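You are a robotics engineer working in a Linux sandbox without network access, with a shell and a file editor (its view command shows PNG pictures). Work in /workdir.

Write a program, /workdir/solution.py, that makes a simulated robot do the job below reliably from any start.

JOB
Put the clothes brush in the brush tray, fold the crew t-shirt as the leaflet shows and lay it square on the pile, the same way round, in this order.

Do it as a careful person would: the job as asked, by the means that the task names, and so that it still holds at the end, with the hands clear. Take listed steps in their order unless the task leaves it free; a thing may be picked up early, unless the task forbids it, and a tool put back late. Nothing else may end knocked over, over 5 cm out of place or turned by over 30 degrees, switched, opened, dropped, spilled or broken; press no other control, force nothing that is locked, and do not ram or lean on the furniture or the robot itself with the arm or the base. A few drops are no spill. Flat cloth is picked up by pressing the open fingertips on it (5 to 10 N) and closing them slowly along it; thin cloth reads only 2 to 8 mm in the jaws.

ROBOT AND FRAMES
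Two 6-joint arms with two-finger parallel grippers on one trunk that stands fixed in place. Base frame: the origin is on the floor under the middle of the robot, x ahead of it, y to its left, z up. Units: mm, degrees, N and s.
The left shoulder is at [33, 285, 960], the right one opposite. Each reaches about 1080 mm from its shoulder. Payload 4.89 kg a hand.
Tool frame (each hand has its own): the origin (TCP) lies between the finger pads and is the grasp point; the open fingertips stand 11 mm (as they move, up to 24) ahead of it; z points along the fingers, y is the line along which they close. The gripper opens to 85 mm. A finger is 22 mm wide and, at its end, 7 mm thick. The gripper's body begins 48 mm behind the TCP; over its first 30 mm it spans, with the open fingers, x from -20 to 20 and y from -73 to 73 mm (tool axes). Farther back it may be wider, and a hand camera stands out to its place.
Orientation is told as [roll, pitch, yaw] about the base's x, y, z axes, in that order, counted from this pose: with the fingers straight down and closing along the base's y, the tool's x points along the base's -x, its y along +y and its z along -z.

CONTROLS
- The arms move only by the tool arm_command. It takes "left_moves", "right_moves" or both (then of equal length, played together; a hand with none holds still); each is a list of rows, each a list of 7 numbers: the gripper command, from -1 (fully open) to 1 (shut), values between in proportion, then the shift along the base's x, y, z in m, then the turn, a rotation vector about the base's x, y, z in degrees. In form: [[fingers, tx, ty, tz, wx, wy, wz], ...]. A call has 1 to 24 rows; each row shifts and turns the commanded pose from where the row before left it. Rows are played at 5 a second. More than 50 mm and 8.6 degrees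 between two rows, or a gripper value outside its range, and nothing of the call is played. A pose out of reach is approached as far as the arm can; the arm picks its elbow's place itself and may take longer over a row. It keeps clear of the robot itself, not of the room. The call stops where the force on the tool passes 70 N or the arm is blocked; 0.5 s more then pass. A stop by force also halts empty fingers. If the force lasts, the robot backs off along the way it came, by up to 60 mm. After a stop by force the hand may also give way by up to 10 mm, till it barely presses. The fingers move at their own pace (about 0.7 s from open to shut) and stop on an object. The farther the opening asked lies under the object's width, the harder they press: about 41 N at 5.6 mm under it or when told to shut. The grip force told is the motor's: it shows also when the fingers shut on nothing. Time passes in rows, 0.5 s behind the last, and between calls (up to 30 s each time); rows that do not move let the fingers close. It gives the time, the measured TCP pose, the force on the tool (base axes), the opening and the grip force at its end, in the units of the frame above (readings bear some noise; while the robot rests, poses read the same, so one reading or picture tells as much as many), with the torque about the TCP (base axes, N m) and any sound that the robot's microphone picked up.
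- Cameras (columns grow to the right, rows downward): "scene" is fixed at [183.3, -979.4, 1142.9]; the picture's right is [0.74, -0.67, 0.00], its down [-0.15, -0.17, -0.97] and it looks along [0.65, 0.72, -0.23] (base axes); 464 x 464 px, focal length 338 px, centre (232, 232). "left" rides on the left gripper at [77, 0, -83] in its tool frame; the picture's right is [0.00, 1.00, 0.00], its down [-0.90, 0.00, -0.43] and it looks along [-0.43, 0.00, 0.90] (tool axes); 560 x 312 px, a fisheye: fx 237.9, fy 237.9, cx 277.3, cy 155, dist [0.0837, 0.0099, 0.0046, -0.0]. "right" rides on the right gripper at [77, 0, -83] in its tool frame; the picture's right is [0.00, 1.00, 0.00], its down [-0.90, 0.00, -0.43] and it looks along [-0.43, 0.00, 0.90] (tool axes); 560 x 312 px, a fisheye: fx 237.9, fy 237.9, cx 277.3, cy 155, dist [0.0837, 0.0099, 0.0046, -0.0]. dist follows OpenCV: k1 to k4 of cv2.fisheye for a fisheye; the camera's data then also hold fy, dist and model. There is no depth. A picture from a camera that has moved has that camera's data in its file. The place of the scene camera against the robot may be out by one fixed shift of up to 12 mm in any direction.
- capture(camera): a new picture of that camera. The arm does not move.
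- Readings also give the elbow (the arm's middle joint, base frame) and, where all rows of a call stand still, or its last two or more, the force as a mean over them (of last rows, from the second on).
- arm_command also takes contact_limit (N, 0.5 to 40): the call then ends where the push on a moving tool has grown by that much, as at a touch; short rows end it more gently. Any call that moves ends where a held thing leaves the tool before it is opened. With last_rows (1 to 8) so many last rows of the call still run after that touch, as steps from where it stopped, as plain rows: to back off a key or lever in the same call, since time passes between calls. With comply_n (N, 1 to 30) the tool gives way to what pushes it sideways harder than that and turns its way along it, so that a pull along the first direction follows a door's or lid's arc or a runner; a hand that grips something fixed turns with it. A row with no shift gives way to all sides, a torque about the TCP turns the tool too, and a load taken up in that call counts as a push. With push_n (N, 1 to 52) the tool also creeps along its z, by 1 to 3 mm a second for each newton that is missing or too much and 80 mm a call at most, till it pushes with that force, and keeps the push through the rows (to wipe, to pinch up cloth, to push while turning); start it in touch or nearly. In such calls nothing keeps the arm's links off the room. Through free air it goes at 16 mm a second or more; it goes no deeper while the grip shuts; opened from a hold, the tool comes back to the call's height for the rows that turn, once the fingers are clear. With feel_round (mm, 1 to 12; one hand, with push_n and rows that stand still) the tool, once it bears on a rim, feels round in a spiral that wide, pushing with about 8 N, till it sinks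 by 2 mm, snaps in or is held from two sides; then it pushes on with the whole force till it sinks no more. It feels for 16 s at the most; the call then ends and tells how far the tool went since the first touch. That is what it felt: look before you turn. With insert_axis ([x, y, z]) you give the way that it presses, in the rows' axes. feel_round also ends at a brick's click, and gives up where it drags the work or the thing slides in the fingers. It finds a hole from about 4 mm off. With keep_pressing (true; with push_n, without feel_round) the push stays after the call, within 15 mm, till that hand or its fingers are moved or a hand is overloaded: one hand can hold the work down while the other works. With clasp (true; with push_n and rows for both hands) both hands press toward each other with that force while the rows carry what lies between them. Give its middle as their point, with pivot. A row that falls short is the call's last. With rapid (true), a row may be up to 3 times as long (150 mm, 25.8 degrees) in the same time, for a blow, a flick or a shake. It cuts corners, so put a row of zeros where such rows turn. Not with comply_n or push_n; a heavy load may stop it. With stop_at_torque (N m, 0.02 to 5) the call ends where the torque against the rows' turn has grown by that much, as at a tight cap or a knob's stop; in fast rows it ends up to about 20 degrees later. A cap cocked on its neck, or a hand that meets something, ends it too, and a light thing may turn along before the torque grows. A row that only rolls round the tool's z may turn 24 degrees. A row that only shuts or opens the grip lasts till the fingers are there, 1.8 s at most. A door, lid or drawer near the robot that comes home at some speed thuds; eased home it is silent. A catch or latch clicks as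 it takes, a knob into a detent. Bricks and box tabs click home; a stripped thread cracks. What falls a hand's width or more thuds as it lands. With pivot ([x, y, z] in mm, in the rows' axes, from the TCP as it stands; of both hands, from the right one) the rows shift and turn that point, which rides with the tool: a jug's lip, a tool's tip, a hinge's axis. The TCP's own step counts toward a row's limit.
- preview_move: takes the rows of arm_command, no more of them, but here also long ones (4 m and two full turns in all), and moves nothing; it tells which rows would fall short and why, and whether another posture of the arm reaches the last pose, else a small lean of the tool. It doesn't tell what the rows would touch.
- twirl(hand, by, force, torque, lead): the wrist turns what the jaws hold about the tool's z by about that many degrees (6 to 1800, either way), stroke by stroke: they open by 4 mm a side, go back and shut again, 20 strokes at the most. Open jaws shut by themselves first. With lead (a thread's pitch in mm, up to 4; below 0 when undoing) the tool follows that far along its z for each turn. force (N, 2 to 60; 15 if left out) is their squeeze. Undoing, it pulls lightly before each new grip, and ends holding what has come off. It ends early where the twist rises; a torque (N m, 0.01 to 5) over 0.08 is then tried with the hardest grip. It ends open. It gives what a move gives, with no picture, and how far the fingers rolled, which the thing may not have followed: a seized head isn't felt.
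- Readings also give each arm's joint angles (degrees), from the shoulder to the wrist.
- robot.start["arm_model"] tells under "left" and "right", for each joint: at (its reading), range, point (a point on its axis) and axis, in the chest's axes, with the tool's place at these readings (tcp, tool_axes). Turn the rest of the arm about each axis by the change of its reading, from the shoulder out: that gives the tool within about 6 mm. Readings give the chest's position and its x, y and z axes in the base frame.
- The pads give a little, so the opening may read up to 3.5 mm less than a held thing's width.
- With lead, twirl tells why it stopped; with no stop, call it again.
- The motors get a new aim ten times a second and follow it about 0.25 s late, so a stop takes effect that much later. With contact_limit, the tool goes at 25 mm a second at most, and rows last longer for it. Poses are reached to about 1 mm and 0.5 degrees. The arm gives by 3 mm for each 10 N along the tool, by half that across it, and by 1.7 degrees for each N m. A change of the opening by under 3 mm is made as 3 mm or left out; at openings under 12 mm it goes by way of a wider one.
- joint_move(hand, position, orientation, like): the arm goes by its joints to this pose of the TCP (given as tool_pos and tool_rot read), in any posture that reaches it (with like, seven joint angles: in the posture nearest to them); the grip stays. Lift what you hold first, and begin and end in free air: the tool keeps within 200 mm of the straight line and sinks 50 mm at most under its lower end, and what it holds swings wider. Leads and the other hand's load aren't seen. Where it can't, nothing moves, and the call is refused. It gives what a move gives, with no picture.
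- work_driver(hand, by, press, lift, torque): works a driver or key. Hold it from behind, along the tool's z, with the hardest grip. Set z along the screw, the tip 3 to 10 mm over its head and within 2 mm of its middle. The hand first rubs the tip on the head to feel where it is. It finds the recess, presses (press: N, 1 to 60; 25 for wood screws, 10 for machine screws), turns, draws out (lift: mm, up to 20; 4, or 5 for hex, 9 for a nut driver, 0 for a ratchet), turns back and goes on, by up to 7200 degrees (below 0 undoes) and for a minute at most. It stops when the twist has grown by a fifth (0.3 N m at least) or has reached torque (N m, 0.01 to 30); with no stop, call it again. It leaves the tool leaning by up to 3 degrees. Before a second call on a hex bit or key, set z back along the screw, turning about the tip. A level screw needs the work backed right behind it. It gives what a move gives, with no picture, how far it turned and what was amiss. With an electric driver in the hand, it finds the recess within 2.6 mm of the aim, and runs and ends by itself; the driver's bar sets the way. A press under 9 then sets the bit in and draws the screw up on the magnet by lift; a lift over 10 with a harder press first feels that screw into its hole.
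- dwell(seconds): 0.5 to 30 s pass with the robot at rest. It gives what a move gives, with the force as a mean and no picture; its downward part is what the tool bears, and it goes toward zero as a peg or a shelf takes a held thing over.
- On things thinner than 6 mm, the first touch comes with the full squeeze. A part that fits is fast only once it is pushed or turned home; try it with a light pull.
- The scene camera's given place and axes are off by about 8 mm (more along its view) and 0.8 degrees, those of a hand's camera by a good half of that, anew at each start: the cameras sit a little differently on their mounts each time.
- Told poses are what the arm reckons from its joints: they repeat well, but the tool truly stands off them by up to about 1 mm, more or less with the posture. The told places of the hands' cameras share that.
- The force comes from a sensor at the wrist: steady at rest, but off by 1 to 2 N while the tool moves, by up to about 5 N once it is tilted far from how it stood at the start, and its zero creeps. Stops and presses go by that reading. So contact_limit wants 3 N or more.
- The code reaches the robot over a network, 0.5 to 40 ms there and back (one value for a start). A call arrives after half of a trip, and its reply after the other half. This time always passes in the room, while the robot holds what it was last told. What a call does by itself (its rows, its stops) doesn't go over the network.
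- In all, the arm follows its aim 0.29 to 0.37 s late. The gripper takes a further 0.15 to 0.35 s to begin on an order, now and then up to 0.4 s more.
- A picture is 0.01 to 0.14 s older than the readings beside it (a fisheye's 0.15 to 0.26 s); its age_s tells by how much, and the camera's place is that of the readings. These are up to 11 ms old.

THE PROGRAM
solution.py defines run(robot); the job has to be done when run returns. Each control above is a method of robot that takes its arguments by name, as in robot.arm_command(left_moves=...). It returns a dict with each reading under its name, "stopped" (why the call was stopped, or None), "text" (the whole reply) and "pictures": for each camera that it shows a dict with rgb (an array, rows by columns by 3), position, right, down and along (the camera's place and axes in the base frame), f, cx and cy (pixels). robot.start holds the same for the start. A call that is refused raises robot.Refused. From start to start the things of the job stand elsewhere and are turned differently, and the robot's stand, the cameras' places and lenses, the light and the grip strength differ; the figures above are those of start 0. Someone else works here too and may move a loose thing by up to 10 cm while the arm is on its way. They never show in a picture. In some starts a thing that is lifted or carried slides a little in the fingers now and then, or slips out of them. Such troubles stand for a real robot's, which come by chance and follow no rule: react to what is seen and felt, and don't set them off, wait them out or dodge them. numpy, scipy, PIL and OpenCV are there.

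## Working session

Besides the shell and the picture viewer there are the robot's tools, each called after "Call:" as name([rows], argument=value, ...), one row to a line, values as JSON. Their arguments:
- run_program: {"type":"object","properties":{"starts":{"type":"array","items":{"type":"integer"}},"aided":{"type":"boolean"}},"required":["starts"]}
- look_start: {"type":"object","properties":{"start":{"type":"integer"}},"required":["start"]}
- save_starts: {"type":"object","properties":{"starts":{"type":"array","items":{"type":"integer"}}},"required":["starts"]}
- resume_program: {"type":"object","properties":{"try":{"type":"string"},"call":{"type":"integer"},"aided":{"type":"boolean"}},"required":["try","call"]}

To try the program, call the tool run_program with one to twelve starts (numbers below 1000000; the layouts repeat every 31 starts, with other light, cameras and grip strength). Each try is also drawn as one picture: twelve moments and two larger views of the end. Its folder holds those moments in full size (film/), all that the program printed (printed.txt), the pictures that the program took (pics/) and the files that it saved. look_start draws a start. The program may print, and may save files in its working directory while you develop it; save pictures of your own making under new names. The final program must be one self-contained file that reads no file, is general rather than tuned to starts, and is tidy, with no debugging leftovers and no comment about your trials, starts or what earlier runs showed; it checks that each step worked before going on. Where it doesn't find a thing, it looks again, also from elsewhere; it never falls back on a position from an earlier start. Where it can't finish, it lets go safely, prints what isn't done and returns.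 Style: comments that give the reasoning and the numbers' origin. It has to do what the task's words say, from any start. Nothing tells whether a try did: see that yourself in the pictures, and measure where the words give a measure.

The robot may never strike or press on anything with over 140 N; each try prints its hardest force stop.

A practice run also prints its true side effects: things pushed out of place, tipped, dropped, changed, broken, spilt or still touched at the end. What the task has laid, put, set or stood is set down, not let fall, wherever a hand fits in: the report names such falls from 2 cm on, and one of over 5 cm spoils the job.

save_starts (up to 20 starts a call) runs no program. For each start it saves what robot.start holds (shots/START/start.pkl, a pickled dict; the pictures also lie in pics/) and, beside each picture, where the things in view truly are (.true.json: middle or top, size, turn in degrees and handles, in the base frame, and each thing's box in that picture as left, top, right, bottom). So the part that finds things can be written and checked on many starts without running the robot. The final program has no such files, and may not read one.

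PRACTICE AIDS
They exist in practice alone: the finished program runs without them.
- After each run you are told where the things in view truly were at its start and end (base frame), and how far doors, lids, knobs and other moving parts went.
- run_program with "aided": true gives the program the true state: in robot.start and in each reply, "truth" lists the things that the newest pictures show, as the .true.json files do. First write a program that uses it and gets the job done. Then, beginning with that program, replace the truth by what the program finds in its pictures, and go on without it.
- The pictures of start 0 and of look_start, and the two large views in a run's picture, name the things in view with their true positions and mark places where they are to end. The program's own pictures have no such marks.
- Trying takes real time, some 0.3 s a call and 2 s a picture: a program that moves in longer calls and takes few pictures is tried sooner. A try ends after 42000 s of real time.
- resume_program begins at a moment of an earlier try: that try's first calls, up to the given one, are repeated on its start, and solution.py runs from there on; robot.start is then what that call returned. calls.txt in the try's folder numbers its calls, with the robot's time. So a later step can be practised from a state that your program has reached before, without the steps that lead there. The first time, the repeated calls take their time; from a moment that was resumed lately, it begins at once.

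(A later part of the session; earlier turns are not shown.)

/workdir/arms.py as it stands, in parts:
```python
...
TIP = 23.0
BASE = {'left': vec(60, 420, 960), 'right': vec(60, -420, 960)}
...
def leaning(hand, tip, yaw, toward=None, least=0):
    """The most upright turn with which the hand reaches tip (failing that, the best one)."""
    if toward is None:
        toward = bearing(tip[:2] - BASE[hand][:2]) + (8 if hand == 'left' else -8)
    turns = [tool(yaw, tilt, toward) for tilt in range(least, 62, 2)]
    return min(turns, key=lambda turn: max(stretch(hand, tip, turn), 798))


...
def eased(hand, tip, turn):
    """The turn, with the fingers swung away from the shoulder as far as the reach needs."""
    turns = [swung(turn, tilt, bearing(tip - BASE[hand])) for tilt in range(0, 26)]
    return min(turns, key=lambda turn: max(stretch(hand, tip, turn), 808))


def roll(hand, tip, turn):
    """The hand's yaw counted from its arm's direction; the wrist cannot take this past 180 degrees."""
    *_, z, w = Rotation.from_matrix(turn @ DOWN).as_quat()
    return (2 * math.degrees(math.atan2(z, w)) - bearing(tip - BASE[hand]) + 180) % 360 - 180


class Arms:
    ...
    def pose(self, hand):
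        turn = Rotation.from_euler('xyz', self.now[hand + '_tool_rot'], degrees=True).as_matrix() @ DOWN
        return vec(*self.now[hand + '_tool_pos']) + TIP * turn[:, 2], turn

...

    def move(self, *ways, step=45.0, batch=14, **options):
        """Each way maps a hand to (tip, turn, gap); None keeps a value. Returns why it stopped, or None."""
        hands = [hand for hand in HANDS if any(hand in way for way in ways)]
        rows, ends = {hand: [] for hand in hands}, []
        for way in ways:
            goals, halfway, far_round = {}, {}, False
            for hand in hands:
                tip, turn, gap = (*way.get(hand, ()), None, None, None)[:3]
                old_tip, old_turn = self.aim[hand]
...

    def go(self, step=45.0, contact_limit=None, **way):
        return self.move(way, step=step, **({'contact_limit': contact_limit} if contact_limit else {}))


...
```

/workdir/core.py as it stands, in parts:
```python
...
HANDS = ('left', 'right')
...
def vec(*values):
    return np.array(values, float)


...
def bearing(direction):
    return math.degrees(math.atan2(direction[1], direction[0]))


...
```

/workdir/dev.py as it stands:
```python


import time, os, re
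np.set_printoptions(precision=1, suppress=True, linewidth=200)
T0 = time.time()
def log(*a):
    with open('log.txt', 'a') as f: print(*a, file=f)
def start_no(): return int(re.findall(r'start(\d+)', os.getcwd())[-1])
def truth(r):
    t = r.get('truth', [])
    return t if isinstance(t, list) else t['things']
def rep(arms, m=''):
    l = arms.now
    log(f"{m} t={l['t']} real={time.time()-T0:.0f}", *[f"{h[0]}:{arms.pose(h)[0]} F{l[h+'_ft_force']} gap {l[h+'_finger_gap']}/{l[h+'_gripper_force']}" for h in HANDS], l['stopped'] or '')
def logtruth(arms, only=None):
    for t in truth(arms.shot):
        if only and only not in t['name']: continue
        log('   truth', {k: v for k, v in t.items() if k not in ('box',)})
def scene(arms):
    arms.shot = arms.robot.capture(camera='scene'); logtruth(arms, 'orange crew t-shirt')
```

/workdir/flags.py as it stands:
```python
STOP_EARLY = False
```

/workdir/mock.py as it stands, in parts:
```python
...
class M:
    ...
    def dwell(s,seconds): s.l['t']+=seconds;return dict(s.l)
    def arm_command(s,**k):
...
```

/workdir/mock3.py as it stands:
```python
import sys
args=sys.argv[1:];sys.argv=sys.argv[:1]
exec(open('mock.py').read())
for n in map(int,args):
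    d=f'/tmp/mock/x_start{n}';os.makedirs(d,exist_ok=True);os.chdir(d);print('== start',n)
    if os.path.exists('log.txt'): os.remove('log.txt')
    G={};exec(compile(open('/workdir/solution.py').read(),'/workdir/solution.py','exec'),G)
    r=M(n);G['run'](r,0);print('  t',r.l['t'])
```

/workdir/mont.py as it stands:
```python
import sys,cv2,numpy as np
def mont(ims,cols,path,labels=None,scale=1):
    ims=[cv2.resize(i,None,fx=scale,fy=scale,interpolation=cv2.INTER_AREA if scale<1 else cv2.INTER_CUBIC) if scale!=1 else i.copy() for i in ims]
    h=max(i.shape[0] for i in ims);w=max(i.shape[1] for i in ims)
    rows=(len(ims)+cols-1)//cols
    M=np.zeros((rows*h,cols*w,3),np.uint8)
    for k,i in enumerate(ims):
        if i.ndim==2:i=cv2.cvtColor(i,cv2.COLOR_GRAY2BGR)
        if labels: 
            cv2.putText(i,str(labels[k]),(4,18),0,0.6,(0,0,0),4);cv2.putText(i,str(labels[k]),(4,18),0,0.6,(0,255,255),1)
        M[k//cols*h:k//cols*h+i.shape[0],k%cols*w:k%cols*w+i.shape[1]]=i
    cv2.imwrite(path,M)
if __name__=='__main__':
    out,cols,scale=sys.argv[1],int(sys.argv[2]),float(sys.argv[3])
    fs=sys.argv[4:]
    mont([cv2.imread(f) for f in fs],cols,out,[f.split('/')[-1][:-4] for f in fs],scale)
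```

Call:
run_program(starts=[0,2,3,4,5,7,23,27], aided=true)

```text
start 0: the program ran to its end; ended at 98 s after 47 calls; force stops 0; side effects: none; picture: runs/020_start0/film.png
truly, at the start (base frame, mm): clothes brush middle [821.0, -484.0, 796.0], turned -78.0 degrees; crew tray top [726.0, 347.0, 744.0], turned 8.0 degrees; orange crew t-shirt middle [845.0, 15.0, 749.0], its own corners (two of the hem, then the upper outer ends) [[927.0, -86.0, 775.0], [772.0, 81.0, 765.0], [892.0, -300.0, 741.0], [832.0, 367.0, 741.0]], the middle of its top edge [1032.0, 58.0, 742.0], 50% lying open; brush tray middle [726.0, 347.0, 751.0], turned 8.0 degrees
truly, at the end (base frame, mm): clothes brush middle [821.0, -484.0, 796.0], turned -78.0 degrees; crew tray top [726.0, 347.0, 744.0], turned 8.0 degrees; orange crew t-shirt middle [845.0, 15.0, 749.0], its own corners (two of the hem, then the upper outer ends) [[927.0, -86.0, 775.0], [772.0, 81.0, 765.0], [892.0, -300.0, 741.0], [832.0, 367.0, 741.0]], the middle of its top edge [1032.0, 58.0, 742.0], 50% lying open; folded crew t-shirt middle [833.0, -496.0, 769.0], turned -88.0 degrees; folded crew t-shirt middle [838.0, -491.0, 749.0], turned -91.0 degrees; brush tray middle [726.0, 347.0, 751.0], turned 8.0 degrees

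start 2: the program ran to its end; ended at 97 s after 44 calls; force stops 0; side effects: none; picture: runs/020_start2/film.png
truly, at the start (base frame, mm): clothes brush middle [843.0, -310.0, 796.0], turned -86.0 degrees; crew tray top [677.0, 456.0, 744.0], turned -1.0 degrees; orange crew t-shirt middle [845.0, 215.0, 749.0], its own corners (two of the hem, then the upper outer ends) [[927.0, 114.0, 775.0], [772.0, 281.0, 765.0], [892.0, -100.0, 741.0], [833.0, 567.0, 741.0]], the middle of its top edge [1032.0, 258.0, 742.0], 50% lying open; brush tray middle [677.0, 456.0, 751.0], turned -1.0 degrees
truly, at the end (base frame, mm): clothes brush middle [843.0, -310.0, 796.0], turned -86.0 degrees; crew tray top [677.0, 456.0, 744.0], turned -1.0 degrees; orange crew t-shirt middle [845.0, 215.0, 749.0], its own corners (two of the hem, then the upper outer ends) [[927.0, 114.0, 775.0], [772.0, 281.0, 765.0], [892.0, -100.0, 741.0], [833.0, 567.0, 741.0]], the middle of its top edge [1032.0, 258.0, 742.0], 50% lying open; folded crew t-shirt middle [853.0, -323.0, 769.0], turned -96.0 degrees; brush tray middle [677.0, 456.0, 751.0], turned -1.0 degrees; folded crew t-shirt middle [858.0, -325.0, 749.0], turned -99.0 degrees

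start 3: the program ran to its end; ended at 116 s after 57 calls; force stops 0; side effects: none; picture: runs/020_start3/film.png
truly, at the start (base frame, mm): clothes brush middle [850.0, -380.0, 796.0], turned -81.0 degrees; crew tray top [694.0, 403.0, 744.0], turned -16.0 degrees; orange crew t-shirt middle [845.0, 115.0, 749.0], its own corners (two of the hem, then the upper outer ends) [[927.0, 14.0, 775.0], [772.0, 181.0, 765.0], [892.0, -200.0, 741.0], [832.0, 467.0, 741.0]], the middle of its top edge [1032.0, 158.0, 742.0], 50% lying open; brush tray middle [694.0, 403.0, 751.0], turned -16.0 degrees; folded crew t-shirt middle [861.0, -393.0, 769.0], turned -92.0 degrees; folded crew t-shirt middle [866.0, -392.0, 749.0], turned -94.0 degrees
truly, at the end (base frame, mm): clothes brush middle [850.0, -380.0, 796.0], turned -81.0 degrees; crew tray top [694.0, 403.0, 744.0], turned -16.0 degrees; orange crew t-shirt middle [845.0, 115.0, 749.0], its own corners (two of the hem, then the upper outer ends) [[927.0, 14.0, 775.0], [772.0, 181.0, 765.0], [892.0, -200.0, 741.0], [832.0, 467.0, 741.0]], the middle of its top edge [1032.0, 158.0, 742.0], 50% lying open; folded crew t-shirt middle [861.0, -393.0, 769.0], turned -92.0 degrees; folded crew t-shirt middle [866.0, -392.0, 749.0], turned -94.0 degrees; brush tray middle [694.0, 403.0, 751.0], turned -16.0 degrees

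start 4: the program ran to its end; ended at 97 s after 44 calls; force stops 0; side effects: none; picture: runs/020_start4/film.png
truly, at the start (base frame, mm): clothes brush middle [848.0, -448.0, 796.0], turned -90.0 degrees; crew tray top [707.0, 310.0, 744.0], turned 8.0 degrees; orange crew t-shirt middle [845.0, 65.0, 749.0], its own corners (two of the hem, then the upper outer ends) [[927.0, -36.0, 775.0], [772.0, 131.0, 765.0], [892.0, -250.0, 741.0], [832.0, 417.0, 741.0]], the middle of its top edge [1032.0, 108.0, 742.0], 50% lying open; brush tray middle [707.0, 310.0, 751.0], turned 8.0 degrees
truly, at the end (base frame, mm): clothes brush middle [848.0, -448.0, 796.0], turned -90.0 degrees; crew tray top [707.0, 310.0, 744.0], turned 8.0 degrees; orange crew t-shirt middle [845.0, 65.0, 749.0], its own corners (two of the hem, then the upper outer ends) [[927.0, -36.0, 775.0], [772.0, 131.0, 765.0], [892.0, -250.0, 741.0], [832.0, 417.0, 741.0]], the middle of its top edge [1032.0, 108.0, 742.0], 50% lying open; folded crew t-shirt middle [857.0, -462.0, 769.0], turned -101.0 degrees; folded crew t-shirt middle [861.0, -458.0, 749.0], turned -103.0 degrees

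start 5: the program ran to its end; ended at 91 s after 44 calls; force stops 0; side effects: none; picture: runs/020_start5/film.png
truly, at the start (base frame, mm): clothes brush middle [846.0, -402.0, 796.0], turned -69.0 degrees; crew tray top [697.0, 404.0, 744.0], turned -22.0 degrees; orange crew t-shirt middle [845.0, 115.0, 749.0], its own corners (two of the hem, then the upper outer ends) [[927.0, 14.0, 775.0], [772.0, 181.0, 765.0], [892.0, -200.0, 741.0], [832.0, 467.0, 741.0]], the middle of its top edge [1032.0, 158.0, 742.0], 50% lying open; brush tray middle [697.0, 404.0, 751.0], turned -22.0 degrees
truly, at the end (base frame, mm): clothes brush middle [846.0, -402.0, 796.0], turned -69.0 degrees; crew tray top [697.0, 404.0, 744.0], turned -22.0 degrees; orange crew t-shirt middle [845.0, 115.0, 749.0], its own corners (two of the hem, then the upper outer ends) [[927.0, 14.0, 775.0], [772.0, 181.0, 765.0], [892.0, -200.0, 741.0], [832.0, 467.0, 741.0]], the middle of its top edge [1032.0, 158.0, 742.0], 50% lying open; folded crew t-shirt middle [859.0, -412.0, 769.0], turned -80.0 degrees; folded crew t-shirt middle [861.0, -400.0, 749.0], turned -82.0 degrees; brush tray middle [697.0, 404.0, 751.0], turned -22.0 degrees

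start 7: the program ran to its end; ended at 101 s after 48 calls; force stops 0; side effects: none; picture: runs/020_start7/film.png
truly, at the start (base frame, mm): clothes brush middle [830.0, -501.0, 796.0], turned -73.0 degrees; crew tray top [720.0, 348.0, 744.0], turned 1.0 degrees; orange crew t-shirt middle [845.0, 15.0, 749.0], its own corners (two of the hem, then the upper outer ends) [[927.0, -86.0, 775.0], [772.0, 81.0, 765.0], [892.0, -300.0, 741.0], [832.0, 367.0, 741.0]], the middle of its top edge [1032.0, 58.0, 742.0], 50% lying open; brush tray middle [720.0, 348.0, 751.0], turned 1.0 degrees; folded crew t-shirt middle [842.0, -512.0, 769.0], turned -83.0 degrees; folded crew t-shirt middle [845.0, -501.0, 749.0], turned -86.0 degrees
truly, at the end (base frame, mm): clothes brush middle [830.0, -501.0, 796.0], turned -73.0 degrees; crew tray top [720.0, 348.0, 744.0], turned 1.0 degrees; orange crew t-shirt middle [845.0, 15.0, 749.0], its own corners (two of the hem, then the upper outer ends) [[927.0, -86.0, 775.0], [772.0, 81.0, 765.0], [892.0, -300.0, 741.0], [832.0, 367.0, 741.0]], the middle of its top edge [1032.0, 58.0, 742.0], 50% lying open; folded crew t-shirt middle [842.0, -512.0, 769.0], turned -83.0 degrees; folded crew t-shirt middle [845.0, -501.0, 749.0], turned -86.0 degrees; brush tray middle [720.0, 348.0, 751.0], turned 1.0 degrees

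start 23: the program ran to its end; ended at 94 s after 44 calls; force stops 0; side effects: none; picture: runs/020_start23/film.png
truly, at the start (base frame, mm): clothes brush middle [876.0, -315.0, 796.0], turned -75.0 degrees; crew tray top [746.0, 529.0, 744.0], turned -17.0 degrees; orange crew t-shirt middle [895.0, 215.0, 749.0], its own corners (two of the hem, then the upper outer ends) [[977.0, 114.0, 775.0], [822.0, 281.0, 765.0], [942.0, -100.0, 741.0], [883.0, 567.0, 741.0]], the middle of its top edge [1082.0, 258.0, 742.0], 50% lying open; brush tray middle [746.0, 529.0, 751.0], turned -17.0 degrees
truly, at the end (base frame, mm): clothes brush middle [876.0, -315.0, 796.0], turned -75.0 degrees; crew tray top [746.0, 529.0, 744.0], turned -17.0 degrees; orange crew t-shirt middle [895.0, 215.0, 749.0], its own corners (two of the hem, then the upper outer ends) [[977.0, 114.0, 775.0], [822.0, 281.0, 765.0], [942.0, -100.0, 741.0], [883.0, 567.0, 741.0]], the middle of its top edge [1082.0, 258.0, 742.0], 50% lying open; folded crew t-shirt middle [888.0, -327.0, 769.0], turned -86.0 degrees; folded crew t-shirt middle [892.0, -319.0, 749.0], turned -89.0 degrees; brush tray middle [746.0, 529.0, 751.0], turned -17.0 degrees

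start 27: the program ran to its end; ended at 92 s after 45 calls; force stops 0; side effects: none; picture: runs/020_start27/film.png
truly, at the start (base frame, mm): clothes brush middle [882.0, -360.0, 796.0], turned -85.0 degrees; crew tray top [720.0, 358.0, 744.0], turned 3.0 degrees; orange crew t-shirt middle [895.0, 165.0, 749.0], its own corners (two of the hem, then the upper outer ends) [[977.0, 64.0, 775.0], [822.0, 231.0, 765.0], [942.0, -150.0, 741.0], [882.0, 517.0, 741.0]], the middle of its top edge [1082.0, 208.0, 742.0], 50% lying open; brush tray middle [720.0, 358.0, 751.0], turned 3.0 degrees
truly, at the end (base frame, mm): clothes brush middle [882.0, -360.0, 796.0], turned -85.0 degrees; crew tray top [720.0, 358.0, 744.0], turned 3.0 degrees; orange crew t-shirt middle [895.0, 165.0, 749.0], its own corners (two of the hem, then the upper outer ends) [[977.0, 64.0, 775.0], [822.0, 231.0, 765.0], [942.0, -150.0, 741.0], [882.0, 517.0, 741.0]], the middle of its top edge [1082.0, 208.0, 742.0], 50% lying open; folded crew t-shirt middle [892.0, -374.0, 769.0], turned -95.0 degrees; folded crew t-shirt middle [897.0, -376.0, 749.0], turned -98.0 degrees; brush tray middle [720.0, 358.0, 751.0], turned 3.0 degrees
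```

```bash
cd /workdir; for s in 0 2 3 4 5 7 23 27; do echo "== $s"; grep -E '!off|==|lean|refused' runs/020_start$s/log.txt | cut -c1-220 | grep -v -E 'draw_near|bring|return'; done
```

```text
== 0
== fold_hem
  lean 24 30
== turn_over
  lean 0 6
== 2
== fold_hem
  lean 20 26
== turn_over
  lean 0 17
== 3
== fold_hem
  lean 20 26
== turn_over
  lean 0 17
== 4
== fold_hem
  lean 20 26
== turn_over
  lean 0 28
== 5
== fold_hem
  lean 20 26
== turn_over
  lean 0 28
   !off left  [ 985.6   12.2 1155. ] [ 984.4   29.5 1059.7]
   !off right  [ 998.8 -139.3 1155. ] [ 977.   -65.4 1059.7]
== 7
== fold_hem
  lean 24 30
== turn_over
  lean 0 6
== 23
== fold_hem
  lean 24 30
== turn_over
  lean 0 28
== 27
== fold_hem
  lean 24 30
== turn_over
  lean 0 17
```

```bash
cd /workdir; sed -n '/== turn_over/,$p' runs/020_start5/log.txt | cut -c1-200 | head -12; tail -16 runs/020_start5/calls.txt | tr '\n' ';'; echo; tail -16 runs/020_start23/calls.txt| tr '\n' ';'; python mont.py v/a.png 4 0.8 $(ls runs/020_start5/pics/*scene*.png | tail -2) $(ls runs/020_start5/film/*.png | sed -n '9,10p')
```

```text
== turn_over
  lean 0 28
press t=57.3 real=139 l:[835.1 131.4 833.6] F[-0.7, -0.2, 0.3] gap 40.3/0.0 r:[681.4 133.4 835.2] F[-1.1, -1.3, -0.7] gap 40.0/0.0 
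  shut t=58.9 real=144 l:[835.1 131.4 835.3] F[-0.2, -0.5, -0.3] gap 0.0/28.4 r:[681.2 133.7 837. ] F[-1.0, -0.8, -0.7] gap 0.0/31.9 
  pinched t=59.9 real=146 l:[835.1 131.5 849.4] F[-0.3, -0.4, 0.2] gap 0.0/29.0 r:[681.3 133.6 851.1] F[-0.7, -0.5, -0.6] gap 0.0/32.1 
  held {'left': array([ 76., 330.]), 'right': array([-76., 330.])}
   !off left  [ 985.6   12.2 1155. ] [ 984.4   29.5 1059.7]
   !off right  [ 998.8 -139.3 1155. ] [ 977.   -65.4 1059.7]
over the pile t=64.8 real=159 l:[ 984.4   29.5 1059.7] F[0.7, -0.4, -0.2] gap 0.0/28.2 r:[ 977.   -65.4 1059.7] F[-0.4, -2.6, 0.5] gap 0.0/31.8 
  before letting go t=69.0 real=169 l:[610.1 -19.3 836. ] F[0.8, 0.0, -0.3] gap 0.0/28.6 r:[ 623.5 -170.9  834.9] F[-0.3, -2.5, -0.5] gap 0.0/32.3 
print [797.  -80.6] 5 match 1
  print at [0. 0.] 0
29 58.9 s arm_command;30 59.9 s arm_command;31 61.9 s arm_command;32 64.8 s arm_command;33 67.0 s arm_command;34 69.0 s arm_command;35 70.9 s arm_command;36 73.2 s arm_command;37 75.4 s arm_command;38 77.7 s arm_command;39 80.0 s arm_command;40 83.0 s arm_command;41 85.3 s arm_command;42 87.4 s arm_command;43 88.5 s arm_command;44 91.3 s arm_command;
29 59.3 s arm_command;30 60.5 s arm_command;31 63.5 s arm_command;32 66.8 s arm_command;33 69.2 s arm_command;34 71.3 s arm_command;35 73.1 s arm_command;36 75.5 s arm_command;37 77.8 s arm_command;38 80.2 s arm_command;39 82.5 s arm_command;40 85.7 s arm_command;41 87.7 s arm_command;42 89.4 s arm_command;43 90.6 s arm_command;44 93.5 s arm_command;
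```

View /workdir/v/a.png

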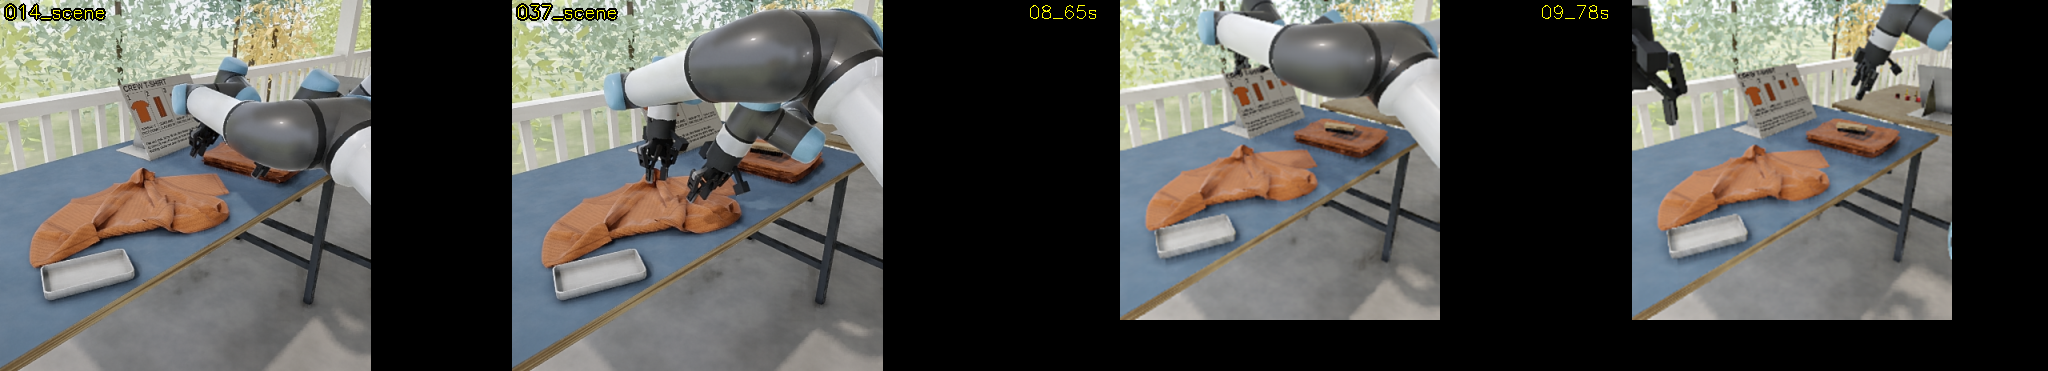

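```bash
cd /workdir; python - <<'EOF'
a=open('arms.py').read()
old=a[a.index("    def move(self"):a.index("    def go(self")]
new='''    def legs(self, ways, hands, step):
        """The ways with nothing left open, and with a stop put in where a wrist has far to turn."""
        legs, aim, jaw = [], dict(self.aim), dict(self.jaw)
        for way in ways:
            goals, halfway, far_round = {}, {}, False
            for hand in hands:
                tip, turn, gap = (*way.get(hand, ()), None, None, None)[:3]
                tip = aim[hand][0] if tip is None else np.asarray(tip, float)
                turn = eased(hand, tip, aim[hand][1] if turn is None else turn)
                jaw[hand] = jaw[hand] if gap is None else gap
                rolls, middle = (roll(hand, *aim[hand]), roll(hand, tip, turn)), (tip + aim[hand][0]) / 2
                far_round |= np.ptp(rolls) > 140
                goals[hand] = halfway[hand] = tip, turn, jaw[hand]
                if hand in way:
                    halfway[hand] = middle, leaning(hand, middle, np.mean(rolls) + bearing(middle - BASE[hand])), jaw[hand]
                aim[hand] = tip, turn
            legs += [(poses, way.get('step', step)) for poses in ([halfway, goals] if far_round else [goals])]
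        return legs

    def rows(self, legs, hands):
        """Each hand's rows for the legs, and the leg that each row belongs to."""
        rows, owners = {hand: [] for hand in hands}, []
        for index, (poses, step) in enumerate(legs):
            count, changes = 1, {}
            for hand, (tip, turn, gap) in poses.items():
                old_tip, old_turn = self.aim[hand]
                shift = tip - old_tip - TIP * (turn[:, 2] - old_turn[:, 2])
                spin = Rotation.from_matrix(turn @ old_turn.T).as_rotvec(degrees=True)
                count = max(count, math.ceil(np.linalg.norm(shift) / step), math.ceil(np.linalg.norm(spin) / 8.4))
                self.aim[hand], self.jaw[hand], changes[hand] = (tip, turn), gap, vec(*shift / 1000, *spin)
            for hand, change in changes.items():
                rows[hand] += [[1 - self.jaw[hand] / 42.5, *(change / count).tolist()]] * count
            owners += [index] * count
        return rows, owners

    def command(self, rows, options):
        try:
            self.now = self.robot.arm_command(**{hand + '_moves': moves for hand, moves in rows.items()}, **options)
        except self.robot.Refused as refusal:
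            log('   !refused', refusal)
            if 'may have moved' not in str(refusal):
                raise
            self.now = {**self.robot.dwell(seconds=0.5), 'stopped': 'broken off'}
        return self.now['stopped']

    def move(self, *ways, step=45.0, batch=14, **options):
        """Each way maps a hand to (tip, turn, gap); None keeps a value. Returns why it stopped, or None."""
        hands = [hand for hand in HANDS if any(hand in way for way in ways)]
        legs = self.legs(ways, hands, step)
        for _ in range(3):
            starts = {hand: tip - TIP * turn[:, 2] for hand, (tip, turn) in self.aim.items()}
            rows, owners = self.rows(legs, hands)
            tracks = {hand: starts[hand] + 1000 * np.cumsum(rows[hand], 0)[:, 1:4] for hand in hands}
            for part in np.array_split(np.arange(len(owners)), math.ceil(len(owners) / batch)):
                stop = self.command({hand: rows[hand][part[0]:part[-1] + 1] for hand in hands}, options)
                off = np.max([np.linalg.norm(tracks[hand][part] - self.now[hand + '_tool_pos'], axis=1) for hand in hands], 0)
                if stop or off[-1] > 9:
                    break
            else:
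                return None
            log('   !off', off.round(), stop, self.now['text'][:260].replace('\\n', ' '))
            self.aim.update({hand: self.pose(hand) for hand in hands})
            letting_go = all(self.jaw[hand] > 10 for hand in hands)
            if stop and 'broken off' not in stop and not (letting_go and 'left the tool' in stop):
                self.jaw.update({hand: gap for hand, (_, _, gap) in legs[owners[part[off.argmin()]]][0].items()})
                return stop
            legs = legs[owners[part[off.argmin()]]:]
        return stop or 'out of reach'

'''
a=a.replace(old,new)
open('arms.py','w').write(a)
EOF
grep -n "stop\b\|stop =" job.py | head -20; grep -h '!off' runs/019_*/log.txt | cut -c1-170 | sort | uniq -c | sort -rn | head -40
```

```text
152:        stop = arms.go(**{hand: (top - 24 * UP,)}, contact_limit=8)
153:        if not stop:
156:        if stop or not self.holds_brush(hand):
      1    !off right stopped in row 4 (right hand): the held thing left the tool; the commanded pose is now the [ 831.2 -248.   838.5] [ 828.1 -243.6  806.1]
      1    !off right stopped in row 4 (right hand): the held thing left the tool; the commanded pose is now the [ 822.3 -244.1  838.5] [ 821.7 -239.7  815.6]
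      1    !off right stopped in row 3 (right hand): the held thing left the tool; the commanded pose is now the [ 828.4 -253.4  838.5] [ 824.6 -249.6  787.9]
      1    !off right stopped in row 12 (right hand): the force on the tool changed by as much as was asked; the [700. -94. 735.] [700.4 -94.5 748.5]
      1    !off right stopped in row 12 (right hand): the force on the tool changed by as much as was asked; the [692. 194. 735.] [692.4 194.5 748.9]
      1    !off right stopped in row 12 (right hand): the force on the tool changed by as much as was asked; the [692. 194. 735.] [692.  194.5 749.8]
      1    !off right stopped in row 12 (right hand): the force on the tool changed by as much as was asked; the [ 756. -174.  735.] [ 757.4 -174.   749.3]
      1    !off right stopped in row 12 (right hand): the force on the tool changed by as much as was asked; the [ 756. -118.  735.] [ 756.6 -117.5  749.3]
      1    !off right stopped in row 12 (right hand): the force on the tool changed by as much as was asked; the [ 732. -174.  735.] [ 733.3 -173.6  748.8]
      1    !off right stopped in row 12 (right hand): the force on the tool changed by as much as was asked; the [ 708. -222.  735.] [ 708.  -221.8  748.8]
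      1    !off right stopped in row 12 (right hand): the force on the tool changed by as much as was asked; the [ 708. -174.  735.] [ 708.4 -174.   749.2]
      1    !off right stopped in row 12 (right hand): the force on the tool changed by as much as was asked; the [ 692. -238.  735.] [ 692.8 -238.   749.3]
      1    !off right stopped in row 12 (right hand): the force on the tool changed by as much as was asked; the [ 692. -182.  735.] [ 692.6 -182.8  749.6]
      1    !off right stopped in row 12 (right hand): the force on the tool changed by as much as was asked; the [ 676. -254.  735.] [ 675.9 -253.8  749.2]
      1    !off right stopped in row 11 (right hand): the force on the tool changed by as much as was asked; the [ 692. -238.  735.] [ 693.1 -237.3  752.3]
      1    !off right  [ 819.7 -214.2  738.5] [ 819.6 -217.8  746.7]
      1    !off left stopped in row 9 (left hand): the force on the tool changed by as much as was asked; the c [685.1 371.5 739. ] [683.9 373.  762.1]
      1    !off left stopped in row 12 (left hand): the force on the tool changed by as much as was asked; the  [742.7 521.5 739. ] [742.1 522.1 755.1]
      1    !off left stopped in row 12 (left hand): the force on the tool changed by as much as was asked; the  [733.3 342.7 739. ] [734.3 343.3 755.3]
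      1    !off left stopped in row 12 (left hand): the force on the tool changed by as much as was asked; the  [712.4 313.1 739. ] [712.8 312.7 755.7]
      1    !off left stopped in row 12 (left hand): the force on the tool changed by as much as was asked; the  [707.6 479.  739. ] [708.3 479.5 753.7]
      1    !off left stopped in row 11 (left hand): the force on the tool changed by as much as was asked; the  [759.1 377.5 739. ] [758.6 376.8 755.1]
      1    !off left stopped in row 11 (left hand): the force on the tool changed by as much as was asked; the  [754.1 382.4 739. ] [755.8 384.1 755.7]
      1    !off left stopped in row 11 (left hand): the force on the tool changed by as much as was asked; the  [723. 342. 739.] [723.8 342.5 755.1]
      1    !off left stopped in row 11 (left hand): the force on the tool changed by as much as was asked; the  [694.5 387.2 739. ] [694.8 387.4 754.2]
      1    !off left stopped in row 11 (left hand): the force on the tool changed by as much as was asked; the  [688.3 234.9 739. ] [688.6 235.7 756.2]
      1    !off left stopped in row 11 (left hand): the force on the tool changed by as much as was asked; the  [681. 452. 739.] [680.1 452.2 755. ]
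      1    !off left stopped in row 11 (left hand): the force on the tool changed by as much as was asked; the  [677.  411.8 739. ] [678.6 412.3 756.4]
      1    !off left stopped in row 1 (left hand): the force on the tool changed by as much as was asked; the c [713.8 568.1 750. ] [714.2 567.8 771.7]
      1    !off left stopped in row 1 (left hand): the force on the tool changed by as much as was asked; the c [713.7 568.  750. ] [713.  567.5 771.5]
      1    !off left stopped in row 1 (left hand): the force on the tool changed by as much as was asked; the c [713.  568.2 750. ] [712.9 568.4 771.5]
      1    !off left stopped in row 1 (left hand): the force on the tool changed by as much as was asked; the c [713.  567.7 750. ] [713.3 567.4 771.6]
```

```bash
cd /workdir; sh mk.sh find.py dev.py flags.py job.py stubs.py; python mock3.py 0 3 5 23 2>&1 | grep -v '^  [a-z_]*$' | head -30; grep -c '!off' /tmp/mock/x_start{0,3,5,23}/log.txt; sh mk.sh find.py dev.py flags.py job.py; cp job.py job_021.py; python -m pyflakes solution.py 2>&1 | head
```

```text
== start 0
  t 128.8
== start 3
  t 141.4
== start 5
  t 126.9
== start 23
!!REACH right [ 956.   56. 1005.] 817
  t 123.6
/tmp/mock/x_start0/log.txt:0
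/tmp/mock/x_start3/log.txt:0
/tmp/mock/x_start5/log.txt:0
/tmp/mock/x_start23/log.txt:0
python3.13: No module named pyflakes
```

Call:
run_program(starts=[468,500,532,566,600,633,666,700,733,765,802,835], aided=true)

```text
start 468: the program ran to its end; ended at 292 s after 243 calls; force stops 0; side effects: none; picture: runs/021_start468/film.png
truly, at the start (base frame, mm): clothes brush middle [850.0, -380.0, 796.0], turned -81.0 degrees; crew tray top [694.0, 403.0, 744.0], turned -16.0 degrees; orange crew t-shirt middle [845.0, 115.0, 749.0], its own corners (two of the hem, then the upper outer ends) [[927.0, 14.0, 775.0], [772.0, 181.0, 765.0], [892.0, -200.0, 741.0], [832.0, 467.0, 741.0]], the middle of its top edge [1032.0, 158.0, 742.0], 50% lying open; brush tray middle [694.0, 403.0, 751.0], turned -16.0 degrees
truly, at the end (base frame, mm): clothes brush middle [695.0, 400.0, 760.0], turned 164.0 degrees; crew tray top [697.0, 407.0, 744.0], turned -16.0 degrees; orange crew t-shirt middle [839.0, -398.0, 793.0], its own corners (two of the hem, then the upper outer ends) [[959.0, -307.0, 782.0], [982.0, -532.0, 783.0], [918.0, -421.0, 791.0], [918.0, -340.0, 784.0]], the middle of its top edge [1029.0, -399.0, 781.0], 32% lying open

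start 500: the program ran to its end; ended at 290 s after 233 calls; force stops 0; side effects: none; picture: runs/021_start500/film.png
truly, at the start (base frame, mm): clothes brush middle [848.0, -448.0, 796.0], turned -90.0 degrees; crew tray top [707.0, 310.0, 744.0], turned 8.0 degrees; orange crew t-shirt middle [845.0, 65.0, 749.0], its own corners (two of the hem, then the upper outer ends) [[927.0, -36.0, 775.0], [772.0, 131.0, 765.0], [892.0, -250.0, 741.0], [832.0, 417.0, 741.0]], the middle of its top edge [1032.0, 108.0, 742.0], 50% lying open; brush tray middle [707.0, 310.0, 751.0], turned 8.0 degrees; folded crew t-shirt middle [857.0, -462.0, 769.0], turned -101.0 degrees; folded crew t-shirt middle [861.0, -458.0, 749.0], turned -103.0 degrees
truly, at the end (base frame, mm): clothes brush middle [709.0, 305.0, 760.0], turned -172.0 degrees; crew tray top [706.0, 312.0, 744.0], turned 8.0 degrees; orange crew t-shirt middle [826.0, -445.0, 801.0], its own corners (two of the hem, then the upper outer ends) [[951.0, -337.0, 776.0], [819.0, -479.0, 784.0], [901.0, -475.0, 796.0], [909.0, -457.0, 817.0]], the middle of its top edge [890.0, -389.0, 781.0], 21% lying open

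start 532: the program ran to its end; ended at 313 s after 253 calls; force stops 0; side effects: none; picture: runs/021_start532/film.png
truly, at the start (base frame, mm): clothes brush middle [846.0, -402.0, 796.0], turned -69.0 degrees; crew tray top [697.0, 404.0, 744.0], turned -22.0 degrees; orange crew t-shirt middle [845.0, 115.0, 749.0], its own corners (two of the hem, then the upper outer ends) [[927.0, 14.0, 775.0], [772.0, 181.0, 765.0], [892.0, -200.0, 741.0], [832.0, 467.0, 741.0]], the middle of its top edge [1032.0, 158.0, 742.0], 50% lying open; brush tray middle [697.0, 404.0, 751.0], turned -22.0 degrees
truly, at the end (base frame, mm): clothes brush middle [694.0, 405.0, 760.0], turned 158.0 degrees; crew tray top [698.0, 411.0, 744.0], turned -22.0 degrees; orange crew t-shirt middle [847.0, -426.0, 792.0], its own corners (two of the hem, then the upper outer ends) [[962.0, -340.0, 784.0], [1005.0, -553.0, 743.0], [944.0, -447.0, 785.0], [908.0, -388.0, 791.0]], the middle of its top edge [1026.0, -379.0, 781.0], 32% lying open

start 566: the program ran to its end; ended at 313 s after 258 calls; force stops 0; side effects: none; picture: runs/021_start566/film.png
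truly, at the start (base frame, mm): clothes brush middle [807.0, -301.0, 796.0], turned -76.0 degrees; crew tray top [690.0, 407.0, 744.0], turned -2.0 degrees; orange crew t-shirt middle [845.0, 215.0, 749.0], its own corners (two of the hem, then the upper outer ends) [[927.0, 114.0, 775.0], [772.0, 281.0, 765.0], [892.0, -100.0, 741.0], [833.0, 567.0, 741.0]], the middle of its top edge [1032.0, 258.0, 742.0], 50% lying open; brush tray middle [690.0, 407.0, 751.0], turned -2.0 degrees
truly, at the end (base frame, mm): clothes brush middle [699.0, 401.0, 760.0], turned 180.0 degrees; crew tray top [694.0, 407.0, 744.0], turned -2.0 degrees; orange crew t-shirt middle [794.0, -315.0, 790.0], its own corners (two of the hem, then the upper outer ends) [[924.0, -171.0, 750.0], [915.0, -434.0, 783.0], [847.0, -319.0, 792.0], [889.0, -280.0, 786.0]], the middle of its top edge [978.0, -318.0, 781.0], 32% lying open

start 600: the program ran to its end; ended at 298 s after 240 calls; force stops 0; side effects: none; picture: runs/021_start600/film.png
truly, at the start (base frame, mm): clothes brush middle [845.0, -322.0, 796.0], turned -64.0 degrees; crew tray top [680.0, 484.0, 744.0], turned -3.0 degrees; orange crew t-shirt middle [845.0, 215.0, 749.0], its own corners (two of the hem, then the upper outer ends) [[927.0, 114.0, 775.0], [772.0, 281.0, 765.0], [892.0, -100.0, 741.0], [833.0, 567.0, 741.0]], the middle of its top edge [1032.0, 258.0, 742.0], 50% lying open; brush tray middle [680.0, 484.0, 751.0], turned -3.0 degrees; folded crew t-shirt middle [859.0, -331.0, 769.0], turned -75.0 degrees; folded crew t-shirt middle [860.0, -324.0, 749.0], turned -77.0 degrees
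truly, at the end (base frame, mm): clothes brush middle [687.0, 482.0, 760.0], turned 177.0 degrees; crew tray top [683.0, 485.0, 744.0], turned -3.0 degrees; orange crew t-shirt middle [845.0, -337.0, 790.0], its own corners (two of the hem, then the upper outer ends) [[933.0, -181.0, 754.0], [973.0, -396.0, 784.0], [922.0, -344.0, 785.0], [954.0, -255.0, 780.0]], the middle of its top edge [1020.0, -301.0, 781.0], 32% lying open

start 633: the program ran to its end; ended at 37 s after 37 calls; force stops 0; side effects: none; picture: runs/021_start633/film.png
truly, at the start (base frame, mm): clothes brush middle [910.0, -349.0, 796.0], turned -76.0 degrees; crew tray top [736.0, 390.0, 744.0], turned -1.0 degrees; orange crew t-shirt middle [895.0, 165.0, 749.0], its own corners (two of the hem, then the upper outer ends) [[977.0, 64.0, 775.0], [822.0, 231.0, 765.0], [942.0, -150.0, 741.0], [882.0, 517.0, 741.0]], the middle of its top edge [1082.0, 208.0, 742.0], 50% lying open; brush tray middle [736.0, 390.0, 751.0], turned -1.0 degrees; folded crew t-shirt middle [922.0, -361.0, 769.0], turned -87.0 degrees; folded crew t-shirt middle [926.0, -354.0, 749.0], turned -90.0 degrees
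truly, at the end (base frame, mm): clothes brush middle [816.0, -151.0, 758.0], turned 100.0 degrees; crew tray top [736.0, 390.0, 744.0], turned -1.0 degrees; orange crew t-shirt middle [895.0, 165.0, 749.0], its own corners (two of the hem, then the upper outer ends) [[977.0, 64.0, 775.0], [822.0, 231.0, 765.0], [939.0, -148.0, 742.0], [882.0, 517.0, 741.0]], the middle of its top edge [1082.0, 208.0, 742.0], 49% lying open
Not done: brush not found

start 666: the program ran to its end; ended at 271 s after 225 calls; force stops 0; side effects: none; picture: runs/021_start666/film.png
truly, at the start (base frame, mm): clothes brush middle [850.0, -349.0, 796.0], turned -70.0 degrees; crew tray top [696.0, 421.0, 744.0], turned 18.0 degrees; orange crew t-shirt middle [845.0, 165.0, 749.0], its own corners (two of the hem, then the upper outer ends) [[927.0, 64.0, 775.0], [772.0, 231.0, 765.0], [892.0, -150.0, 741.0], [832.0, 517.0, 741.0]], the middle of its top edge [1032.0, 208.0, 742.0], 50% lying open; folded crew t-shirt middle [864.0, -359.0, 769.0], turned -81.0 degrees; folded crew t-shirt middle [866.0, -346.0, 749.0], turned -84.0 degrees; brush tray middle [696.0, 421.0, 751.0], turned 18.0 degrees
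truly, at the end (base frame, mm): clothes brush middle [707.0, 410.0, 760.0], turned -163.0 degrees; crew tray top [695.0, 424.0, 744.0], turned 18.0 degrees; orange crew t-shirt middle [850.0, -368.0, 791.0], its own corners (two of the hem, then the upper outer ends) [[966.0, -242.0, 786.0], [994.0, -473.0, 794.0], [939.0, -376.0, 794.0], [951.0, -327.0, 785.0]], the middle of its top edge [1028.0, -344.0, 781.0], 32% lying open

start 700: the program ran to its end; ended at 350 s after 276 calls; force stops 0; side effects: none; picture: runs/021_start700/film.png
truly, at the start (base frame, mm): clothes brush middle [853.0, -477.0, 796.0], turned -81.0 degrees; crew tray top [727.0, 351.0, 744.0], turned 7.0 degrees; orange crew t-shirt middle [845.0, 15.0, 749.0], its own corners (two of the hem, then the upper outer ends) [[927.0, -86.0, 775.0], [772.0, 81.0, 765.0], [892.0, -299.0, 741.0], [832.0, 368.0, 741.0]], the middle of its top edge [1032.0, 59.0, 742.0], 50% lying open; brush tray middle [727.0, 351.0, 751.0], turned 7.0 degrees
truly, at the end (base frame, mm): clothes brush middle [742.0, 350.0, 760.0], turned -172.0 degrees; crew tray top [731.0, 353.0, 744.0], turned 7.0 degrees; orange crew t-shirt middle [836.0, -473.0, 798.0], its own corners (two of the hem, then the upper outer ends) [[928.0, -364.0, 779.0], [826.0, -509.0, 792.0], [897.0, -467.0, 790.0], [915.0, -448.0, 787.0]], the middle of its top edge [897.0, -375.0, 781.0], 21% lying open

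start 733: the program ran to its end; ended at 278 s after 223 calls; force stops 0; side effects: none; picture: runs/021_start733/film.png
truly, at the start (base frame, mm): clothes brush middle [830.0, -426.0, 796.0], turned -81.0 degrees; crew tray top [705.0, 331.0, 744.0], turned 7.0 degrees; orange crew t-shirt middle [845.0, 65.0, 749.0], its own corners (two of the hem, then the upper outer ends) [[927.0, -36.0, 775.0], [772.0, 131.0, 765.0], [892.0, -250.0, 741.0], [832.0, 417.0, 741.0]], the middle of its top edge [1032.0, 108.0, 742.0], 50% lying open; brush tray middle [705.0, 331.0, 751.0], turned 7.0 degrees
truly, at the end (base frame, mm): clothes brush middle [708.0, 329.0, 760.0], turned -173.0 degrees; crew tray top [705.0, 336.0, 744.0], turned 7.0 degrees; orange crew t-shirt middle [825.0, -449.0, 791.0], its own corners (two of the hem, then the upper outer ends) [[970.0, -351.0, 789.0], [963.0, -548.0, 784.0], [905.0, -468.0, 791.0], [921.0, -444.0, 785.0]], the middle of its top edge [1011.0, -457.0, 781.0], 32% lying open

start 765: the program ran to its end; ended at 268 s after 222 calls; force stops 0; side effects: none; picture: runs/021_start765/film.png
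truly, at the start (base frame, mm): clothes brush middle [818.0, -299.0, 796.0], turned -77.0 degrees; crew tray top [690.0, 419.0, 744.0], turned -6.0 degrees; orange crew t-shirt middle [845.0, 215.0, 749.0], its own corners (two of the hem, then the upper outer ends) [[927.0, 114.0, 775.0], [772.0, 281.0, 765.0], [892.0, -100.0, 741.0], [833.0, 567.0, 741.0]], the middle of its top edge [1032.0, 258.0, 742.0], 50% lying open; brush tray middle [690.0, 419.0, 751.0], turned -6.0 degrees; folded crew t-shirt middle [830.0, -311.0, 769.0], turned -88.0 degrees; folded crew t-shirt middle [836.0, -306.0, 749.0], turned -91.0 degrees
truly, at the end (base frame, mm): clothes brush middle [687.0, 409.0, 760.0], turned 175.0 degrees; crew tray top [689.0, 420.0, 744.0], turned -6.0 degrees; orange crew t-shirt middle [814.0, -312.0, 793.0], its own corners (two of the hem, then the upper outer ends) [[937.0, -215.0, 781.0], [970.0, -431.0, 784.0], [889.0, -317.0, 792.0], [905.0, -283.0, 785.0]], the middle of its top edge [995.0, -312.0, 781.0], 31% lying open

start 802: the program ran to its end; ended at 139 s after 119 calls; force stops 0; side effects: crew tee is still touched; picture: runs/021_start802/film.png
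truly, at the start (base frame, mm): clothes brush middle [882.0, -360.0, 796.0], turned -85.0 degrees; crew tray top [720.0, 358.0, 744.0], turned 3.0 degrees; orange crew t-shirt middle [895.0, 165.0, 749.0], its own corners (two of the hem, then the upper outer ends) [[977.0, 64.0, 775.0], [822.0, 231.0, 765.0], [942.0, -150.0, 741.0], [882.0, 517.0, 741.0]], the middle of its top edge [1082.0, 208.0, 742.0], 50% lying open; brush tray middle [720.0, 358.0, 751.0], turned 3.0 degrees
truly, at the end (base frame, mm): orange crew t-shirt middle [888.0, 247.0, 744.0], its own corners (two of the hem, then the upper outer ends) [[909.0, -113.0, 757.0], [654.0, -77.0, 754.0], [647.0, 487.0, 717.0], [926.0, 369.0, 745.0]], the middle of its top edge [972.0, 540.0, 742.0], 75% lying open; folded crew t-shirt middle [897.0, -376.0, 749.0], turned -98.0 degrees; folded crew t-shirt middle [892.0, -374.0, 769.0], turned -95.0 degrees
Not done: the cloth would not come up

start 835: the program ran to its end; ended at 318 s after 255 calls; force stops 0; side effects: none; picture: runs/021_start835/film.png
truly, at the start (base frame, mm): clothes brush middle [827.0, -479.0, 796.0], turned -78.0 degrees; crew tray top [688.0, 275.0, 744.0], turned 11.0 degrees; orange crew t-shirt middle [845.0, 65.0, 749.0], its own corners (two of the hem, then the upper outer ends) [[927.0, -36.0, 775.0], [772.0, 131.0, 765.0], [892.0, -250.0, 741.0], [832.0, 417.0, 741.0]], the middle of its top edge [1032.0, 108.0, 742.0], 50% lying open; brush tray middle [688.0, 275.0, 751.0], turned 11.0 degrees; folded crew t-shirt middle [838.0, -491.0, 769.0], turned -88.0 degrees; folded crew t-shirt middle [844.0, -487.0, 749.0], turned -91.0 degrees
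truly, at the end (base frame, mm): clothes brush middle [702.0, 272.0, 760.0], turned -167.0 degrees; crew tray top [689.0, 279.0, 744.0], turned 10.0 degrees; orange crew t-shirt middle [819.0, -495.0, 792.0], its own corners (two of the hem, then the upper outer ends) [[952.0, -419.0, 789.0], [957.0, -580.0, 782.0], [894.0, -492.0, 786.0], [896.0, -460.0, 789.0]], the middle of its top edge [1007.0, -487.0, 781.0], 31% lying open
```

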